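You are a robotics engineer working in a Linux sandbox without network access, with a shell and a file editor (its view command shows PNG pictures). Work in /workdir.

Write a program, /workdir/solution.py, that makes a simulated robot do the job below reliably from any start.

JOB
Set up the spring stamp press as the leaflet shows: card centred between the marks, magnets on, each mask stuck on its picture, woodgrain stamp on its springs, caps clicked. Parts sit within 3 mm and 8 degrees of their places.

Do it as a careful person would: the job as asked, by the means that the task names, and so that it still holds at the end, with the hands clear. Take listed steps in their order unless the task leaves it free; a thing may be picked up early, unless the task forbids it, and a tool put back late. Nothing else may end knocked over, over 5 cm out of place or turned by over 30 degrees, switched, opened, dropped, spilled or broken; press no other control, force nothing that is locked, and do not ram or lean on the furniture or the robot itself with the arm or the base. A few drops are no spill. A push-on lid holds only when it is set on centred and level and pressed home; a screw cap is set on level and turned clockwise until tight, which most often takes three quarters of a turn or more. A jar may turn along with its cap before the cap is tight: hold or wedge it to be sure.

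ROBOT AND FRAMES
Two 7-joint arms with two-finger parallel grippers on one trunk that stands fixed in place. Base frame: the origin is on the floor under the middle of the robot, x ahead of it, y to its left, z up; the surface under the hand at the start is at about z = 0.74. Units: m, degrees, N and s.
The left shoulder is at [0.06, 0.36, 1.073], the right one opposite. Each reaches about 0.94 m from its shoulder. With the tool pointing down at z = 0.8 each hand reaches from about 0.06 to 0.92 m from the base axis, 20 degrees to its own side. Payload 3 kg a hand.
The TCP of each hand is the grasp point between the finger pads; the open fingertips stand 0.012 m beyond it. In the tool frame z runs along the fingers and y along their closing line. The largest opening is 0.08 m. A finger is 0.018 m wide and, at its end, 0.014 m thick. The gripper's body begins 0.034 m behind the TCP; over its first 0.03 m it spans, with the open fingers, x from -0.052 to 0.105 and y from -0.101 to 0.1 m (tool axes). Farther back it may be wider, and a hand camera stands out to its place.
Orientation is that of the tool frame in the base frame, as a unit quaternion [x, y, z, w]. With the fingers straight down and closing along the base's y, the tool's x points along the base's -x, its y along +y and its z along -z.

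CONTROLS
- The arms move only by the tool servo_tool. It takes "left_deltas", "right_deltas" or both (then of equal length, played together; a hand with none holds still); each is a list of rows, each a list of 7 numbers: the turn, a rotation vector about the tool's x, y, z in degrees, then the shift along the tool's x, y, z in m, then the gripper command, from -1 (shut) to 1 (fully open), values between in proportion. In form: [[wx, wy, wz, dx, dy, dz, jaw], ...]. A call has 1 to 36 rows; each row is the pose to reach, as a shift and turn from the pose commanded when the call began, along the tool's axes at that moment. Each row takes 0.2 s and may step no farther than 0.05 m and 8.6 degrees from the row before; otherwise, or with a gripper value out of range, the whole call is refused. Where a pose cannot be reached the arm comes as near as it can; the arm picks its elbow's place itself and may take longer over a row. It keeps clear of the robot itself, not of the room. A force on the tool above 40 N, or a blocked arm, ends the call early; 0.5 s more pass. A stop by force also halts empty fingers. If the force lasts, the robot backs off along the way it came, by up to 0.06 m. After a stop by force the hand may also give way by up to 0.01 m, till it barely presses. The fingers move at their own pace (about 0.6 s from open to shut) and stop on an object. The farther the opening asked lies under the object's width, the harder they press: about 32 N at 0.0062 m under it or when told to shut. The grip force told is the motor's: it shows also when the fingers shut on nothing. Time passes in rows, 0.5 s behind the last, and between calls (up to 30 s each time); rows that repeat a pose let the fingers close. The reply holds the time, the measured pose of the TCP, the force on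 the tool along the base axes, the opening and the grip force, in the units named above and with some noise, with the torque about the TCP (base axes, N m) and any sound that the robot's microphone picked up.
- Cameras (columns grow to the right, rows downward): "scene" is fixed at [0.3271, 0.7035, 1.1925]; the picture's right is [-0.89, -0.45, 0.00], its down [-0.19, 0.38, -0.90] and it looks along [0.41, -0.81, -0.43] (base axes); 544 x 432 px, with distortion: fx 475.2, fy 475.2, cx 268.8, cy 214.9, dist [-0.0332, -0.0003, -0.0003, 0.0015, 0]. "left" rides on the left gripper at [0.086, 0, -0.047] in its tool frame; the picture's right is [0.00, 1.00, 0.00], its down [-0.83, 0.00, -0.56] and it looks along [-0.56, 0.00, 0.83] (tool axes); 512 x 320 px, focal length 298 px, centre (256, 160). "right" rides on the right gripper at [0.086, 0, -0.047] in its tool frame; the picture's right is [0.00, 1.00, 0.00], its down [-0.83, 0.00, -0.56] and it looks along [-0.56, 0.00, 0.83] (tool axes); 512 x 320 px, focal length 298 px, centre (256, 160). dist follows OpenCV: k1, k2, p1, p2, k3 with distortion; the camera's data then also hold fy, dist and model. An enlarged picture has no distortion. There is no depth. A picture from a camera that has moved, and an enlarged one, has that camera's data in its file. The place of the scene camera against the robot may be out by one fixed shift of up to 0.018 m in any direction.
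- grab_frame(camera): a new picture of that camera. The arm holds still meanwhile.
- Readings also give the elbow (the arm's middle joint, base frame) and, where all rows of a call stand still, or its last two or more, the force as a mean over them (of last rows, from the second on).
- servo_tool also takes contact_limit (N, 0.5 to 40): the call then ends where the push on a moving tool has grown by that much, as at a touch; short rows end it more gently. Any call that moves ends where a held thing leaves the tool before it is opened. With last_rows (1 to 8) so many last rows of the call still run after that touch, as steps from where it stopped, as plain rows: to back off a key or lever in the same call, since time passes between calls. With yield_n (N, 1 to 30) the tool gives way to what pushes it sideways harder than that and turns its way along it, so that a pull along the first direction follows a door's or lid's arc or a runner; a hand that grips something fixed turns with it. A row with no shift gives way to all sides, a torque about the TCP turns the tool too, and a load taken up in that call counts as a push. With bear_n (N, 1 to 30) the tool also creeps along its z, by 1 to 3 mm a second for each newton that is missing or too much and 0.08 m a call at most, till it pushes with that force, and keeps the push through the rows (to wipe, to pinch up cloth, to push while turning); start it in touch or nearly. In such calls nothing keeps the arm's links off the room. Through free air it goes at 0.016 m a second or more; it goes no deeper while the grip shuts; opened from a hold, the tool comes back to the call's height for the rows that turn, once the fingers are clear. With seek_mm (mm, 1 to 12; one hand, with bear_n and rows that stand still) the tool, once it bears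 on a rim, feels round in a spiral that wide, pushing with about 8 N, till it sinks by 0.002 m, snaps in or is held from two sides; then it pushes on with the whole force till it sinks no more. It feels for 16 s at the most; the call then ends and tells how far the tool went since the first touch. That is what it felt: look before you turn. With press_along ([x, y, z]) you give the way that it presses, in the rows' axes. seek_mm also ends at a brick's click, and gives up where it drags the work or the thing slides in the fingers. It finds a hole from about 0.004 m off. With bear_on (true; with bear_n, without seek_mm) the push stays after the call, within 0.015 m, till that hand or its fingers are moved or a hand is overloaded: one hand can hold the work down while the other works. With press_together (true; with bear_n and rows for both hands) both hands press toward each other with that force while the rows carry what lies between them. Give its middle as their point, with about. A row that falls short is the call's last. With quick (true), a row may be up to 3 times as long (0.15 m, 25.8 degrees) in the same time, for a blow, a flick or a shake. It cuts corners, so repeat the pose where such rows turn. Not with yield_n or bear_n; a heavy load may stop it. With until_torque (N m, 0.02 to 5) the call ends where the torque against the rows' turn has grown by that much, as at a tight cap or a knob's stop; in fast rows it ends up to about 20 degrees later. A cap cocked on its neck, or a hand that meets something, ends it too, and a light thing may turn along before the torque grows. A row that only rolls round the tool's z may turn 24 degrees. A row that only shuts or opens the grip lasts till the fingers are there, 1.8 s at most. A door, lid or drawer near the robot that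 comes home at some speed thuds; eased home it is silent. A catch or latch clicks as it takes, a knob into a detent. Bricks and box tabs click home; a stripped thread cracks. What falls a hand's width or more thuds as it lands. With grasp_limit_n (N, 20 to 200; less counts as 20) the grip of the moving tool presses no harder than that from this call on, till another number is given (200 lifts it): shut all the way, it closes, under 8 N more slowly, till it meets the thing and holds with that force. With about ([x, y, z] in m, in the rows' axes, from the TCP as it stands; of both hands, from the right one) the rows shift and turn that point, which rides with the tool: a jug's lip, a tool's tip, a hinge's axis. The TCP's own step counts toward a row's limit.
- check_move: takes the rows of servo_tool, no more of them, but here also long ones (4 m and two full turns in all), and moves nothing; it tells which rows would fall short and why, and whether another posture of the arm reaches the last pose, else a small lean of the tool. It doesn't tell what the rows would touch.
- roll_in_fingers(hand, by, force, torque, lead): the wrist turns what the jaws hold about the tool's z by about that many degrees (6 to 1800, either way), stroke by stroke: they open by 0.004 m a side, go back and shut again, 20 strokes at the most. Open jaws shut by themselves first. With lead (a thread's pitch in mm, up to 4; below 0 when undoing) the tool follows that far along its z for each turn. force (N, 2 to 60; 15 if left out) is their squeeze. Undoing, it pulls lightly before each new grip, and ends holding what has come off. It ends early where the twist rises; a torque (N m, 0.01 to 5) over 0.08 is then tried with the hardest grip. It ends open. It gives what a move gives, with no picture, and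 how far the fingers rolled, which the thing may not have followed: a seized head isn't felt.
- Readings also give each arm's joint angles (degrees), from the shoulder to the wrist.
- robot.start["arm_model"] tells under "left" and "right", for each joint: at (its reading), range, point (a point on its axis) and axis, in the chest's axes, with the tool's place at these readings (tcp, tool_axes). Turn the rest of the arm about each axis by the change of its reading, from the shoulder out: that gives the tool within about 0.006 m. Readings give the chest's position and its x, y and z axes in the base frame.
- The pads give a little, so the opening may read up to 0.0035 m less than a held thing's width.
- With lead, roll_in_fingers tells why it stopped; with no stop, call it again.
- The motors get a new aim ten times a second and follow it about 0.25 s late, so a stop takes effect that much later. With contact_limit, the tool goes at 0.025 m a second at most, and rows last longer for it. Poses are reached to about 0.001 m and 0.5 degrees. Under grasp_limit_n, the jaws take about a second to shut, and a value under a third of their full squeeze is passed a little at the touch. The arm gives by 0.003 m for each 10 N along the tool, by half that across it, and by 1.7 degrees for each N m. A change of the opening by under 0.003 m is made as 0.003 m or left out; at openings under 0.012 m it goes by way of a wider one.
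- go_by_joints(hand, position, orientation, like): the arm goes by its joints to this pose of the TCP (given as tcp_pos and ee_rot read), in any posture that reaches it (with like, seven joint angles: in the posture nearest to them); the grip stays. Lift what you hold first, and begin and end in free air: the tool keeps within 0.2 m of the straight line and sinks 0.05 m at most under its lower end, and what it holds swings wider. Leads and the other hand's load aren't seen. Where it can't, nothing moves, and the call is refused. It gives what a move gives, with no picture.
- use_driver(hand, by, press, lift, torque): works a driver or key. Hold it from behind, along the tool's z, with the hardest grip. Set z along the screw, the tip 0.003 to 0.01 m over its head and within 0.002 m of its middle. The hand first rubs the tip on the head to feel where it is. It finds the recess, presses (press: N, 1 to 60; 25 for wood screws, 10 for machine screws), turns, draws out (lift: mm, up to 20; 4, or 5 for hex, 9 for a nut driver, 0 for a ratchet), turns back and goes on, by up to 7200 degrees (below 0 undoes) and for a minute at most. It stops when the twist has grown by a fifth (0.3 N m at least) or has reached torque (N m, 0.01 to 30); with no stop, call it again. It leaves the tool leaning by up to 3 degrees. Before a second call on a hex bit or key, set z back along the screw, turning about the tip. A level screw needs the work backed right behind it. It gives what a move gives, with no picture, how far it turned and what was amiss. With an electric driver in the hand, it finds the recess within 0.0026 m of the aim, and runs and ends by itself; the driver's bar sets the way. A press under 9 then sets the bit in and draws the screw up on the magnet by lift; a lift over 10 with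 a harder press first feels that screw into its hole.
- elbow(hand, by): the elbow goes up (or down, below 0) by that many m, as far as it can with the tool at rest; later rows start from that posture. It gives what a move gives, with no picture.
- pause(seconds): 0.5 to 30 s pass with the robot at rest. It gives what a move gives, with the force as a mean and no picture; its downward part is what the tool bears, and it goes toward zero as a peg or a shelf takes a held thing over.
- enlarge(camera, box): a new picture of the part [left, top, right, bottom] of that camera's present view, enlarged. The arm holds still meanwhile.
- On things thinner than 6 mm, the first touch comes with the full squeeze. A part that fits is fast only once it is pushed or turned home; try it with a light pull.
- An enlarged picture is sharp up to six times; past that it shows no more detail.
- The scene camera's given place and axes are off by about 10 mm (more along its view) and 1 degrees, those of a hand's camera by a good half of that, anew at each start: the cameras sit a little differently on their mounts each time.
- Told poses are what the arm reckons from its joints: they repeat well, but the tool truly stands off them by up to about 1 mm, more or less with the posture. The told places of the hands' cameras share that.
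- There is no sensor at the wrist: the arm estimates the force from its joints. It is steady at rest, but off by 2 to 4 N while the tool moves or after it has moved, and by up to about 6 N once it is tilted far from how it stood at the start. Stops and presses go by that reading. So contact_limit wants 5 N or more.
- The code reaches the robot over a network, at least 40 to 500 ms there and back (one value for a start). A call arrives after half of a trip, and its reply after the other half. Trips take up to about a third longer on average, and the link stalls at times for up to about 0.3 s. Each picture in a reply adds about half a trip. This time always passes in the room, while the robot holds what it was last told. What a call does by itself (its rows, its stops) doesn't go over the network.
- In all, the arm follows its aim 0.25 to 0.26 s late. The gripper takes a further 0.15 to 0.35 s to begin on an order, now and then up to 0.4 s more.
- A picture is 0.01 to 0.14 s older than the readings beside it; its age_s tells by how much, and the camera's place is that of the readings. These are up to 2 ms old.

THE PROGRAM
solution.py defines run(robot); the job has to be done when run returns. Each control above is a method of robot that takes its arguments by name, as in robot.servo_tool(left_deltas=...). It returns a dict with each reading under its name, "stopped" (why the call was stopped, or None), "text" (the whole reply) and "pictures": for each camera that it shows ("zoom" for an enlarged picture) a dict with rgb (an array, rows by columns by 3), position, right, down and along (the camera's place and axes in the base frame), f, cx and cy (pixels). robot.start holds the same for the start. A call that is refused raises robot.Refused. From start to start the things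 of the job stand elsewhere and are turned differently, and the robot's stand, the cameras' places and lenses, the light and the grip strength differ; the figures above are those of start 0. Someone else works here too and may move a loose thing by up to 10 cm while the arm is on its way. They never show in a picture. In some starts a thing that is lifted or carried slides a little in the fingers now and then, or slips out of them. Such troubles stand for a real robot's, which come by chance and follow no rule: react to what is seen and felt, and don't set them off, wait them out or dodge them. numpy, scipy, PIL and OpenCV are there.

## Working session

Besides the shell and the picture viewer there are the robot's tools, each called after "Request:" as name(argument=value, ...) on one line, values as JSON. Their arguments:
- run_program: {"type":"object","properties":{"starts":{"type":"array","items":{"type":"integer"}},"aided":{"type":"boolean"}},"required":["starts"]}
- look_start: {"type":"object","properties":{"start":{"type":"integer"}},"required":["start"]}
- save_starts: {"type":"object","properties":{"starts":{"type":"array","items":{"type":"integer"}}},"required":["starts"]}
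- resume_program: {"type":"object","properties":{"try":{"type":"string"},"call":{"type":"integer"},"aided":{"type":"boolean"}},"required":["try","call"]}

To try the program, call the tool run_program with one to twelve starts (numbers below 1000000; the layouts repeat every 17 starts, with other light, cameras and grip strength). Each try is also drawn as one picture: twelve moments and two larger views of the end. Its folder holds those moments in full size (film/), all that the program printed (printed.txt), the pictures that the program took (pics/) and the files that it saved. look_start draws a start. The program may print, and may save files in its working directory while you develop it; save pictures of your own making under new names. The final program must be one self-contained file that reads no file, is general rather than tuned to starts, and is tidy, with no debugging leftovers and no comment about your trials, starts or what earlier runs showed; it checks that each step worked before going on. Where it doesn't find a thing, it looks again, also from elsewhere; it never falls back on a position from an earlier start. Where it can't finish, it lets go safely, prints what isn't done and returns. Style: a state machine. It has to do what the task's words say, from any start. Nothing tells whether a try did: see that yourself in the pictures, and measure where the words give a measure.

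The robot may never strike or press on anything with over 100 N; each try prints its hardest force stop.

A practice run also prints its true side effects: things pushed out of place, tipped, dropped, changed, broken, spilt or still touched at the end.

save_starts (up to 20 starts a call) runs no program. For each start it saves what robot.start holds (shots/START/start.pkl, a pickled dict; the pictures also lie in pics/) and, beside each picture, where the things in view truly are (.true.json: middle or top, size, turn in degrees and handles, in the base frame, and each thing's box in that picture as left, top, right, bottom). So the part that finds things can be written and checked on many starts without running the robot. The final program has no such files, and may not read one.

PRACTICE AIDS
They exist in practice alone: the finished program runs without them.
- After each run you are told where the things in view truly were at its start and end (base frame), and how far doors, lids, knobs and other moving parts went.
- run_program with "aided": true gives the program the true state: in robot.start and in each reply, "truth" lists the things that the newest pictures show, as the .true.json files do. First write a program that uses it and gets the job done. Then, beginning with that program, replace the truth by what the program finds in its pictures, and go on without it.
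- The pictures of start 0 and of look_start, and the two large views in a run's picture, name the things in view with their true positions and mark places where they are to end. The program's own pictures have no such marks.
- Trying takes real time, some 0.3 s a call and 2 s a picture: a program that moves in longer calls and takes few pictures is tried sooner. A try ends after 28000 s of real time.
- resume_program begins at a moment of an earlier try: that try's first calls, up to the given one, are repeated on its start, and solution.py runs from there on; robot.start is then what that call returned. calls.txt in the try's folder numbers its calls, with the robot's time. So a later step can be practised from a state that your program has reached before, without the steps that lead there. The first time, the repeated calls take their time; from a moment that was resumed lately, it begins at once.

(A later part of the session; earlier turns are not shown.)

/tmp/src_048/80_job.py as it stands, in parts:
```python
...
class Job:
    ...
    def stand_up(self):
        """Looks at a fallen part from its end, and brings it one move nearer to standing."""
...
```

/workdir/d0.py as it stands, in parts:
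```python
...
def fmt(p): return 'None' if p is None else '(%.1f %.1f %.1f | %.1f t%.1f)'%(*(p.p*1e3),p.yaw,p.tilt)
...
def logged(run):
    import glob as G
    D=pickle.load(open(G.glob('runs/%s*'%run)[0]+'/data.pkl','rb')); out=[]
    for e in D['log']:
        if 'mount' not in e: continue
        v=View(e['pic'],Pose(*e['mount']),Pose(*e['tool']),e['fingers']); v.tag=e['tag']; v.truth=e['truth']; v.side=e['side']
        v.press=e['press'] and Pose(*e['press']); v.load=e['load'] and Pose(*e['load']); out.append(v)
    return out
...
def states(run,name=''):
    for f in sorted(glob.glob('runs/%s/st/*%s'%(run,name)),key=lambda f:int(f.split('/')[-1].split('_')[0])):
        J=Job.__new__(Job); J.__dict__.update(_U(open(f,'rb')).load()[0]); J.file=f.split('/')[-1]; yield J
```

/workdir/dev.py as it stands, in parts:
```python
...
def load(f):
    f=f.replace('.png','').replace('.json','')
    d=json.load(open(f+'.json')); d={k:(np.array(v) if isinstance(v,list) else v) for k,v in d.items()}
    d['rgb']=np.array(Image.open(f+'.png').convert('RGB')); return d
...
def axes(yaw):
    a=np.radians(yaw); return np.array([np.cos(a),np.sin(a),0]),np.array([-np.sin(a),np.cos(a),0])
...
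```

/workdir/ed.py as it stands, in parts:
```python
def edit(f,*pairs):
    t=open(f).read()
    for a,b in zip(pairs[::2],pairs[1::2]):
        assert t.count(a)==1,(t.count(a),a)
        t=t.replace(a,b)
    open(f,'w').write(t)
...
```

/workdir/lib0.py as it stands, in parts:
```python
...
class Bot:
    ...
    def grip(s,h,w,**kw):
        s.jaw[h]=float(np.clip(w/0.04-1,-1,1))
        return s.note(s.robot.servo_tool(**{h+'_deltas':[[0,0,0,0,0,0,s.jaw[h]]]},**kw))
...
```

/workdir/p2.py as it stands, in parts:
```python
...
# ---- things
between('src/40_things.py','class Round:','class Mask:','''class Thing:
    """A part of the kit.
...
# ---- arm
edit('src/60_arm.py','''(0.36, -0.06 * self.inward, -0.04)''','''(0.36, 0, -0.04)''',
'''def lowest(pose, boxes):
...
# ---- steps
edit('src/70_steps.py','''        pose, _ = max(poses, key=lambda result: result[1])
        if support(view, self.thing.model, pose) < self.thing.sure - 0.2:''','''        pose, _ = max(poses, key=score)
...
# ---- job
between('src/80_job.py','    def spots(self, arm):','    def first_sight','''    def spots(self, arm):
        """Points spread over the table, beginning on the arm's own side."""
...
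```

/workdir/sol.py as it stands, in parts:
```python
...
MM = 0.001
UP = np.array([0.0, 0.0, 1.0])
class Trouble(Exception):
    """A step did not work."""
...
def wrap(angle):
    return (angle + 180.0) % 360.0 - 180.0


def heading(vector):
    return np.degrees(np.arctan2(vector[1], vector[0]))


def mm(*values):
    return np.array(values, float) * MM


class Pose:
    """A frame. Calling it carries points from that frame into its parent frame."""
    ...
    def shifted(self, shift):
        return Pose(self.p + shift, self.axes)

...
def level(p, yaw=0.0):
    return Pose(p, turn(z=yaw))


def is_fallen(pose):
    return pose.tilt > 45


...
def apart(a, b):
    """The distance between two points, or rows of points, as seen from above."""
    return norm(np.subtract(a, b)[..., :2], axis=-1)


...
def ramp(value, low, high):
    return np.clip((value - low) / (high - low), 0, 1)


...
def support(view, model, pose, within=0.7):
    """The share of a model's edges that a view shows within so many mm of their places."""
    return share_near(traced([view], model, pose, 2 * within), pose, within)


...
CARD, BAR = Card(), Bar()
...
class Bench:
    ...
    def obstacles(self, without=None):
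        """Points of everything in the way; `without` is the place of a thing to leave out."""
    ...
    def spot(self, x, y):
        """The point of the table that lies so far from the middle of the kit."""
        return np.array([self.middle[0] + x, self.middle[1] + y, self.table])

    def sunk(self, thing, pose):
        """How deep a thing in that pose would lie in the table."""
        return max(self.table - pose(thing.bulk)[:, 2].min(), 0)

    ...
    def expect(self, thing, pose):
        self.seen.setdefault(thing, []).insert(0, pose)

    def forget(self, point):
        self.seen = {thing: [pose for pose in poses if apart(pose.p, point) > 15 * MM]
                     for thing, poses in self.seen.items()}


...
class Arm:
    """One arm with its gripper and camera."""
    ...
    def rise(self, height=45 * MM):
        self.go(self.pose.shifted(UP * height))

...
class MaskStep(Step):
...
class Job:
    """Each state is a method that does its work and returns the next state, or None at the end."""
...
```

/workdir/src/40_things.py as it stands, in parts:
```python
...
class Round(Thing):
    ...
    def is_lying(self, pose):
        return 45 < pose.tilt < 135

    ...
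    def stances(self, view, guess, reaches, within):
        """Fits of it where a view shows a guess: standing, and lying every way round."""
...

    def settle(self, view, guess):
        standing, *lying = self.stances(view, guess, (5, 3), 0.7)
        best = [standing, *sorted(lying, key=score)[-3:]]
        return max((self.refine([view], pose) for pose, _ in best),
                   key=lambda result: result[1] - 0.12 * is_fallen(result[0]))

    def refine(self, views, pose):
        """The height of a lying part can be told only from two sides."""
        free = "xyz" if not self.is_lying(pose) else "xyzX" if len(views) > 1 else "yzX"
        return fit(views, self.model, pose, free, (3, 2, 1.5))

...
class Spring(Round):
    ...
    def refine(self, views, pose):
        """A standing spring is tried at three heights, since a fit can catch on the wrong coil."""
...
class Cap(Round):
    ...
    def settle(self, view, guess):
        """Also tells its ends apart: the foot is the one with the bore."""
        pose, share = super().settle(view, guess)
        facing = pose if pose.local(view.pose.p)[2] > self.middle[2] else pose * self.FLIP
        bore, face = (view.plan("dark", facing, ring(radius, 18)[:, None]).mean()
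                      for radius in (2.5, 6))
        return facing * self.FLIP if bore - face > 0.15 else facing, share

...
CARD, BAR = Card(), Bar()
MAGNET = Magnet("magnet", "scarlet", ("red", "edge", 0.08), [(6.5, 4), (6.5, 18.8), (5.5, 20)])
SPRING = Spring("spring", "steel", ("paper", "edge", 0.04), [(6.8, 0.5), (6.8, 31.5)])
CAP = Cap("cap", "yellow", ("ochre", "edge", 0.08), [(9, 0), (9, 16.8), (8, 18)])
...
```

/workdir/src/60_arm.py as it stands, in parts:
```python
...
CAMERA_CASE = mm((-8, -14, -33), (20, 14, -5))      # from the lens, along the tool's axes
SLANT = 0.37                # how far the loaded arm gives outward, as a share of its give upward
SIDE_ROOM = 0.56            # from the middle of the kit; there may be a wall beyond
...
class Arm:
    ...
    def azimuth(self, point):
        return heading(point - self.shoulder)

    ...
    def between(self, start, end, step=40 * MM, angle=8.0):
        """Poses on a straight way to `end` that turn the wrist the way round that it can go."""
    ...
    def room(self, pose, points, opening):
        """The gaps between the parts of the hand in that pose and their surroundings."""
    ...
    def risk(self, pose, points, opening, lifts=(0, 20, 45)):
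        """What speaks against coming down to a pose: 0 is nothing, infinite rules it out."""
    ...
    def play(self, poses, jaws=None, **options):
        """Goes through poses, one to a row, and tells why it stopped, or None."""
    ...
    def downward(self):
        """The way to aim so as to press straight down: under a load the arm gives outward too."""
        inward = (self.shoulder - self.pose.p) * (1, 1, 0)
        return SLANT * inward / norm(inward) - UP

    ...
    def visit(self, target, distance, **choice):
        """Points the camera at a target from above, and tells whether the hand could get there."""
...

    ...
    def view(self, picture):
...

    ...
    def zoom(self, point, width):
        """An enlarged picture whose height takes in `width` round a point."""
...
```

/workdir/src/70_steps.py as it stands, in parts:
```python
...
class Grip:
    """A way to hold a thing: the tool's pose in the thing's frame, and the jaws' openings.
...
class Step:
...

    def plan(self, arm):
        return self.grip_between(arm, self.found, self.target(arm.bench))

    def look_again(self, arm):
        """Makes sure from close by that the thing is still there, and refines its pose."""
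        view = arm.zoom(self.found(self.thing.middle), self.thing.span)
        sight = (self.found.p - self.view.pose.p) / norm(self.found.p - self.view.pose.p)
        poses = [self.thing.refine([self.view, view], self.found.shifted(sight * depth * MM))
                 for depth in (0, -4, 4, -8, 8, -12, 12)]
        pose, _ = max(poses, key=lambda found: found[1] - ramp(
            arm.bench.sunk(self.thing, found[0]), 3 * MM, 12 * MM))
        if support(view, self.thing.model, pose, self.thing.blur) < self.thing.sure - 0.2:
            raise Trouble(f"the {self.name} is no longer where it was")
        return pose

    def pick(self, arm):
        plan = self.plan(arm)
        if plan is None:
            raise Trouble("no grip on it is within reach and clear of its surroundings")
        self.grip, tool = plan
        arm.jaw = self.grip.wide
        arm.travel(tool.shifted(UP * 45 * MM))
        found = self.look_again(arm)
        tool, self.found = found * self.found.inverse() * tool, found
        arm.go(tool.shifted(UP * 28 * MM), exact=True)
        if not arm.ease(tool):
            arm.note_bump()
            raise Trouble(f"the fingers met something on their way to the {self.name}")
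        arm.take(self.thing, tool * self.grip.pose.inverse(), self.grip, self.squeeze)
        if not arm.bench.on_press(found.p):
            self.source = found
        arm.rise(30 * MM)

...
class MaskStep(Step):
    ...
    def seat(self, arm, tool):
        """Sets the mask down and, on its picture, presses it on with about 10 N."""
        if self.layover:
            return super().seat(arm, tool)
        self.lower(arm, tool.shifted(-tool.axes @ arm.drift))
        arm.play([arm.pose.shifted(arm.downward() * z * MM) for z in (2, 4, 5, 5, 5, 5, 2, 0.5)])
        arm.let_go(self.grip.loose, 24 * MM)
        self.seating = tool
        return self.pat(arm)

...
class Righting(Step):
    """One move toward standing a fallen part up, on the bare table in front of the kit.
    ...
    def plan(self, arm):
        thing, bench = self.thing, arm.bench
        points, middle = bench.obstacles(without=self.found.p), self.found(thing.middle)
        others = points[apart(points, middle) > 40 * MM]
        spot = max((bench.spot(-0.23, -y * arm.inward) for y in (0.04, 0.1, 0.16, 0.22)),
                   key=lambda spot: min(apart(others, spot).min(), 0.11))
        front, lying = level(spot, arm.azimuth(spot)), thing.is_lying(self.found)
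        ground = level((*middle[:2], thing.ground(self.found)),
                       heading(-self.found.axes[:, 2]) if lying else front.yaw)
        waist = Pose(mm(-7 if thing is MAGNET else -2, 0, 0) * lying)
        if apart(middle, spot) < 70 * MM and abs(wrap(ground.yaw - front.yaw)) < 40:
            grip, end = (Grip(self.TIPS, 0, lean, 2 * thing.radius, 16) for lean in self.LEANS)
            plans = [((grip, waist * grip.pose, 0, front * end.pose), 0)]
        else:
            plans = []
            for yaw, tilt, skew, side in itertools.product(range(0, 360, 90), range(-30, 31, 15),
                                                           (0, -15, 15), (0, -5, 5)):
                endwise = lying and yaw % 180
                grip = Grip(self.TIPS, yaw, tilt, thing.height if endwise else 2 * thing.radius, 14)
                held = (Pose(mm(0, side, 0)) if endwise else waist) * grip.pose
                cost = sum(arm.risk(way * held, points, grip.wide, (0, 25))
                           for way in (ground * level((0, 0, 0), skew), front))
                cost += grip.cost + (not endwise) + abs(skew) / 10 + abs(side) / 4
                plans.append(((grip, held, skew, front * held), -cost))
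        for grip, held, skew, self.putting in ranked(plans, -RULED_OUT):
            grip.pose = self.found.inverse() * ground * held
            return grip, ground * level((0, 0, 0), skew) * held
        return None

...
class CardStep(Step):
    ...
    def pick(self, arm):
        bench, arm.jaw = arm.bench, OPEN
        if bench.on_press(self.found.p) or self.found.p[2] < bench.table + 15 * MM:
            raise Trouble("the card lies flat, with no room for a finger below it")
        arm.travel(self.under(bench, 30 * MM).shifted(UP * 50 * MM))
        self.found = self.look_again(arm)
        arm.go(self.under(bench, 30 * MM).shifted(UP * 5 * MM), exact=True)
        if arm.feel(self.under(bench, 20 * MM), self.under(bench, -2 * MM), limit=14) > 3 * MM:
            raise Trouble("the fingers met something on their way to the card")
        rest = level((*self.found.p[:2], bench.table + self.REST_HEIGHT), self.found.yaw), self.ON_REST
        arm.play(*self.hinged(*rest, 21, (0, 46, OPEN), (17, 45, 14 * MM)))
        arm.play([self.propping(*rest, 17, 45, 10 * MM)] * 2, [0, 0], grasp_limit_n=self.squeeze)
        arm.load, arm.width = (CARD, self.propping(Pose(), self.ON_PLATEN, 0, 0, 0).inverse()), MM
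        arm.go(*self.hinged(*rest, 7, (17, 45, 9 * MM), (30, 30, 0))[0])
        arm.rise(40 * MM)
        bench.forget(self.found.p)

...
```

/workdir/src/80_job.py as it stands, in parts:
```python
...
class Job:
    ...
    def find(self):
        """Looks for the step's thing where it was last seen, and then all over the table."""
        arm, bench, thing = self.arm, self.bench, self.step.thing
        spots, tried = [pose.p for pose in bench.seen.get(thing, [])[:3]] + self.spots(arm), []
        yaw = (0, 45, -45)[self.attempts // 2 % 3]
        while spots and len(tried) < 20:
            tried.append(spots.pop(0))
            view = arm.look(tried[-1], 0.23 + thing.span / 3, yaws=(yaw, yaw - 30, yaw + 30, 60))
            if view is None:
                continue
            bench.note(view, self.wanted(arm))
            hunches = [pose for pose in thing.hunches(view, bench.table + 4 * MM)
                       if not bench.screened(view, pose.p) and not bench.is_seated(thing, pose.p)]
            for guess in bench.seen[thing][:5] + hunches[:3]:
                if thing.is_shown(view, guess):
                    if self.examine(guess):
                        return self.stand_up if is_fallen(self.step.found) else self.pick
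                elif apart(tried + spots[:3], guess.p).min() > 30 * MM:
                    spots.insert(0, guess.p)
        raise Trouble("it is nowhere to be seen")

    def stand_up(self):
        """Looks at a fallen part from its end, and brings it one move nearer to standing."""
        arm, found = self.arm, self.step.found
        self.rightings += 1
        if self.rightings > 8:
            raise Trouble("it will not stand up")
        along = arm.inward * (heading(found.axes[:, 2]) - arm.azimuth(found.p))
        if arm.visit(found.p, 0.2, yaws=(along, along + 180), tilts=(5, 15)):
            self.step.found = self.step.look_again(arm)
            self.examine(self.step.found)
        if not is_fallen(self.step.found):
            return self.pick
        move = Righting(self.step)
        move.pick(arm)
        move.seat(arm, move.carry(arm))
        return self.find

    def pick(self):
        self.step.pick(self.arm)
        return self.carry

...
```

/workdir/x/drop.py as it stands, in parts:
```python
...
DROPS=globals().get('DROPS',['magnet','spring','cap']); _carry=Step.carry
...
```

```bash
cd /workdir; cp -r src /tmp/src_050; python3 - <<'E'
from ed import *
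edit('src/60_arm.py','SLANT = 0.37 ','SLANT = 0.30 ')
edit('src/70_steps.py','''        arm.play([arm.pose.shifted(arm.downward() * z * MM) for z in (2, 4, 5, 5, 5, 5, 2, 0.5)])
''','''        touch = arm.pose.shifted(-arm.downward() * max(tool.p[2] - 0.5 * MM - arm.pose.p[2], 0))
        arm.play([touch.shifted(arm.downward() * z * MM) for z in (2, 4, 5, 5, 5, 2, 0, -0.5)])
''')
between('src/70_steps.py','''    def look_again(self, arm):''','''    def pick(self, arm):
        plan = self.plan(arm)''','''    def look_again(self, arm, judge):
        """Makes sure from close by that the thing is still there, and fits it to both views."""
        views = self.view, arm.zoom(self.found(self.thing.middle), self.thing.span)
        sight = (self.found.p - self.view.pose.p) / norm(self.found.p - self.view.pose.p)
        poses = [judge(views, self.found.shifted(sight * depth * MM))
                 for depth in (0, -4, 4, -8, 8, -12, 12)]
        pose, _ = max(poses, key=lambda found: found[1] - ramp(
            arm.bench.sunk(self.thing, found[0]), 3 * MM, 12 * MM))
        if support(views[1], self.thing.model, pose, self.thing.blur) < self.thing.sure - 0.2:
            raise Trouble(f"the {self.name} is no longer where it was")
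        self.view = views[1]
        return pose

''')
edit('src/70_steps.py','''        found = self.look_again(arm)
''','''        found = self.look_again(arm, self.thing.refine)
''','''        self.found = self.look_again(arm)
''','''        self.found = self.look_again(arm, CARD.refine)
''')
edit('src/40_things.py','''    def settle(self, view, guess):
        standing, *lying = self.stances(view, guess, (5, 3), 0.7)
        best = [standing, *sorted(lying, key=score)[-3:]]
        return max((self.refine([view], pose) for pose, _ in best),
                   key=lambda result: result[1] - 0.12 * is_fallen(result[0]))
''','''    def settle(self, view, guess):
        return self.judge([view], guess)

    def judge(self, views, guess):
        """How it stands or lies; from one side alone the two can look alike."""
        standing, *lying = self.stances(views[-1], guess, (5, 3), 0.7)
        best = [standing, *sorted(lying, key=score)[-3:]]
        return max((self.refine(views, pose) for pose, _ in best),
                   key=lambda result: result[1] - 0.12 * is_fallen(result[0]))
''','''    def settle(self, view, guess):
        """Also tells its ends apart: the foot is the one with the bore."""
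        pose, share = super().settle(view, guess)
''','''    def judge(self, views, guess):
        """Also tells its ends apart: the foot is the one with the bore."""
        (pose, share), view = super().judge(views, guess), views[-1]
''')
between('src/80_job.py','''    def stand_up(self):''','''        move = Righting(self.step)''','''    def stand_up(self):
        """Looks from a new side at a part that may have fallen, and helps it toward standing.

        One that seems to stand is looked at from its side, and one that lies from its end.
        """
        arm, step, found = self.arm, self.step, self.step.found
        self.rightings += 1
        if self.rightings > 12:
            raise Trouble("it will not stand up")
        way = found.axes[:, 2] if is_fallen(found) else np.cross(UP, found.p - step.view.pose.p)
        along = arm.inward * (heading(way) - arm.azimuth(found.p))
        if arm.visit(found.p, 0.2, yaws=(along, along + 180), tilts=(5, 15)):
            step.found = step.look_again(arm, step.thing.judge)
            self.bench.forget(found.p)
            self.bench.expect(step.thing, step.found)
        if not is_fallen(step.found):
            return self.pick
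        if not is_fallen(found):
            return self.stand_up
''')
edit('src/80_job.py','move = Righting(self.step)','move = Righting(step)',
'''                        return self.stand_up if is_fallen(self.step.found) else self.pick
''','''                        doubtful = is_fallen(self.step.found) or self.attempts
                        return self.stand_up if doubtful and isinstance(thing, Round) else self.pick
''')
between('src/70_steps.py','''    def plan(self, arm):
        thing, bench = self.thing, arm.bench
''','''        else:
            plans = []
            for yaw, tilt, skew, side''','''    def free_spot(self, arm, grips, points):
        """A pose on the table that leaves room for the leaning hand, and for the folded arm."""
        def cost(front):
            return (sum(arm.risk(front * grip.pose, points, grip.wide, (0, 25)) for grip in grips)
                    + 8 * ramp(apart(front.p, arm.shoulder), 0.51, 0.42)
                    + 8 * ramp(apart(points, front.p).min(), 0.09, 0.03))

        spots = [arm.bench.spot(-0.23, -y * arm.inward) for y in np.arange(0.22, -0.2, -0.06)]
        return min((level(spot, arm.azimuth(spot)) for spot in spots), key=cost)

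    def plan(self, arm):
        thing, lying = self.thing, self.thing.is_lying(self.found)
        points, middle = arm.bench.obstacles(without=self.found.p), self.found(thing.middle)
        taking, leaving = (Grip(self.TIPS, 0, lean, 2 * thing.radius, 16) for lean in self.LEANS)
        front = self.free_spot(arm, (taking, leaving), points[apart(points, middle) > 40 * MM])
        ground = level((*middle[:2], thing.ground(self.found)),
                       heading(-self.found.axes[:, 2]) if lying else front.yaw)
        waist = Pose(mm(-7 if thing is MAGNET else -2, 0, 0) * lying)
        if apart(middle, front.p) < 70 * MM and abs(wrap(ground.yaw - front.yaw)) < 40:
            plans = [((taking, waist * taking.pose, 0, front * leaving.pose), 0)]
''')
E
./build; cat > t71.py <<'E'
from d0 import *
seen=set()
for run in ('050_start41','050_start44','048_start2','048_start0','047_start10','047_start0','050_start42','050_start46','050_start48','050_start49','050_start50','046_start20','044_start6','050_start43'):
    Js=list(states(run,'stand_up'))[:1] or [J for J in states(run,'pick') if J.steps[0].thing is CAP or J.steps[0].thing is SPRING][-1:]
    for J in Js:
        a=J.arm; st=J.steps[0]; m=Righting(st); th=st.thing
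        g=[Grip(m.TIPS,0,l,2*th.radius,16) for l in m.LEANS]; pts=a.bench.obstacles(without=st.found.p)
        f=m.free_spot(a,g,pts); print(run,st.name,fmt(f),'rel',((f.p-a.bench.middle)*1e3).round()[:2],'d%.0f'%(apart(f.p,a.shoulder)*1e3),[round(a.risk(f*x.pose,pts,x.wide,(0,25)),1) for x in g],'gap',[round(a.room(f*x.pose,pts,x.wide)[:-3].min()*1e3) for x in g], m.plan(a) is not None)
V=logged('050_start44'); W=[v for v in V if v.tag in('find:far cap','stand_up:far cap','pick:far cap')]
class A: pass
J=list(states('050_start44','stand_up'))[0]; st=J.steps[0]
for i,j,f in ((4,5,st.found),(9,10,level((.7525,-.0627,.7451))),(9,4,level((.7525,-.0627,.7451))),(12,13,Pose(np.array([.7592,-.0718,.7563]),st.found.axes))):
    a=A(); a.zoom=lambda *k:W[j]; a.bench=J.bench; st.view=W[i]; st.found=f; t=time.time()
    p=st.look_again(a,CAP.judge); print(i,j,fmt(p),p.axes[:,2].round(2),(p(CAP.middle)*1e3).round(1),round(time.time()-t,1))
E
python3 t71.py
```

```text
050_start41 near cap (431.7 100.1 739.5 | 51.1 t0.0) rel [-230.   80.] d591 [np.float64(103.0), np.float64(103.4)] gap [40, 16] True
050_start44 far cap (434.7 -62.4 739.3 | 38.5 t0.0) rel [-230. -100.] d478 [np.float64(103.0), np.float64(103.0)] gap [91, 20] True
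048_start2 near spring (474.6 73.9 739.4 | 46.3 t0.0) rel [-230.   80.] d600 [np.float64(103.0), np.float64(104.1)] gap [55, 17] True
048_start0 near spring (430.2 -1.3 739.3 | 44.1 t0.0) rel [-230.  -40.] d515 [np.float64(103.0), np.float64(103.6)] gap [71, 9] True
050_start42 near cap (523.6 -134.9 739.6 | 25.9 t0.0) rel [-230. -160.] d515 [np.float64(103.0), np.float64(103.0)] gap [88, 23] True
050_start46 near spring (430.2 92.0 740.1 | 50.7 t0.0) rel [-230.   80.] d584 [np.float64(103.0), np.float64(103.0)] gap [51, 15] True
050_start48 near cap (405.7 58.7 739.3 | 50.5 t0.0) rel [-230.   80.] d543 [np.float64(103.0), np.float64(103.0)] gap [39, 15] True
050_start49 near cap (430.8 115.3 739.2 | 52.0 t0.0) rel [-230.   80.] d603 [np.float64(103.0), np.float64(104.5)] gap [36, 14] True
050_start50 near cap (431.2 2.4 739.9 | 44.3 t0.0) rel [-230.  -40.] d519 [np.float64(103.0), np.float64(105.6)] gap [70, 3] True
050_start43 far spring (485.2 23.3 739.2 | 42.0 t0.0) rel [-230.  140.] d572 [np.float64(103.0), np.float64(103.0)] gap [40, 15] True
4 5 (761.4 -71.9 749.2 | 135.0 t90.0) [-0.68  0.73  0.  ] [755.3 -65.3 749.2] 1.3
9 10 (761.5 -72.3 748.3 | 133.5 t90.0) [-0.67  0.74  0.  ] [755.4 -65.6 748.3] 1.2
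9 4 (761.5 -72.0 748.7 | 180.0 t90.0) [-0.68  0.73  0.  ] [755.4 -65.4 748.7] 1.4
12 13 (761.4 -71.9 748.8 | 135.0 t90.0) [-0.68  0.74  0.  ] [755.3 -65.3 748.8] 1.3
```

```bash
cd /workdir; cat x/drop.py; python3 -c "
import pickle
for s in range(17): print(s,pickle.load(open('shots/%d/start.pkl'%s,'rb'))['pictures']['scene']['f'],end='; ')"
```

```text
# forced drops, once for each kind in DROPS
DROPS=globals().get('DROPS',['magnet','spring','cap']); _carry=Step.carry
def _dropping(s,arm):
    if s.thing.name in DROPS and not getattr(s,'layover',None):
        DROPS.remove(s.thing.name); rng=np.random.default_rng(); b=arm.bench; k=rng.uniform(.15,.8)
        p=arm.pose.p*(1-k)+s.target(b).p*k; p[2]=b.table+rng.uniform(.085,.11)
        arm.travel(Pose(p,hand_axes(arm.azimuth(p)+rng.uniform(-30,30),rng.choice([20,28]) if isinstance(s.thing,Round) else 5)))
        d=turn(z=rng.uniform(0,360))@mm(12,0,0); arm.load=None; arm.play([arm.pose.shifted(d*i) for i in range(1,5)],[0,.05,.05,.05])
        open('log.txt','a').write(''); raise Trouble('DROP at %s'%p.round(3))
    return _carry(s,arm)
Step.carry=_dropping
0 475.2; 1 557.7; 2 478.2; 3 471.4; 4 487.9; 5 469.4; 6 516.5; 7 510.8; 8 467.2; 9 566.0; 10 485.9; 11 532.5; 12 472.3; 13 533.2; 14 542.3; 15 463.0; 16 485.5; 
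```

```bash
cd /workdir; cat > x/calm6.py <<'E'
# dev only: logs the cost of each pat; while the simulator is slow, pats the masks again (cut short once it is faster)
_std=MaskStep.pat
class _Enough(Exception): pass
def _cost(r): return r.real/max(r.took,.1)
def _one(s,arm,first,name):
    robot=arm.robot; play=Arm.play; costs=[]; base=[]; taps=[]
    def timed(a,poses,*k,**o):
        r=play(a,poses,*k,**o); c=_cost(robot); tap=len(poses)==9 and not o and taps
        costs.append('%s%.0f'%('' if tap else '.',c))
        if o.get('contact_limit')==5 or tap: taps.append(c)
        else: base.append(c)
        if tap and not first and (c<4 or c<.6*np.mean(base) or len(taps)>2): raise _Enough()
        return r
    Arm.play=timed
    try: _std(s,arm)
    except _Enough: Arm.play=play; arm.rise(25*MM)
    finally: Arm.play=play
    c=_cost(robot)
    print(name[:5],s.name[:5],*costs,'=> %.0f'%c,file=open('taps.txt','a'),flush=True)
    return c
def _pat(self,arm):
    others=sorted([s for s in arm.bench.seated if isinstance(s,MaskStep)],key=lambda s:norm(s.place.p-self.place.p))
    order=[self]+others+[self]+others+[self]
    for i,s in enumerate(order):
        if _one(s,arm,i==0,self.name)<6: break
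MaskStep.pat=_pat
E
cat > x/mix2.py <<'E'
# dev only: some starts do only the last steps and drop things, the others stop after the masks
MODES={510.8:['cap'],485.9:['cap'],475.2:['cap','cap'],557.7:['cap'],471.4:['spring'],472.3:['cap']}
GUARD=1500; DROPS=[]
def experiment(J,robot,say):
    d=MODES.get(round(robot.start['pictures']['scene']['f'],1))
    if d:
        DROPS[:]=d; J.steps=[s for s in J.steps if s.thing in (SPRING,BAR,CAP)]; J.audits=0
        old=Job.draw_nearer
        def draw_nearer(s): old(s); return s.begin
        Job.draw_nearer=draw_nearer
    else: J.steps=J.steps[:8]
    J.run()
E
./build x/dev.py x/log.py x/calm6.py x/mix2.py x/drop.py
```

```text
(no output)
```

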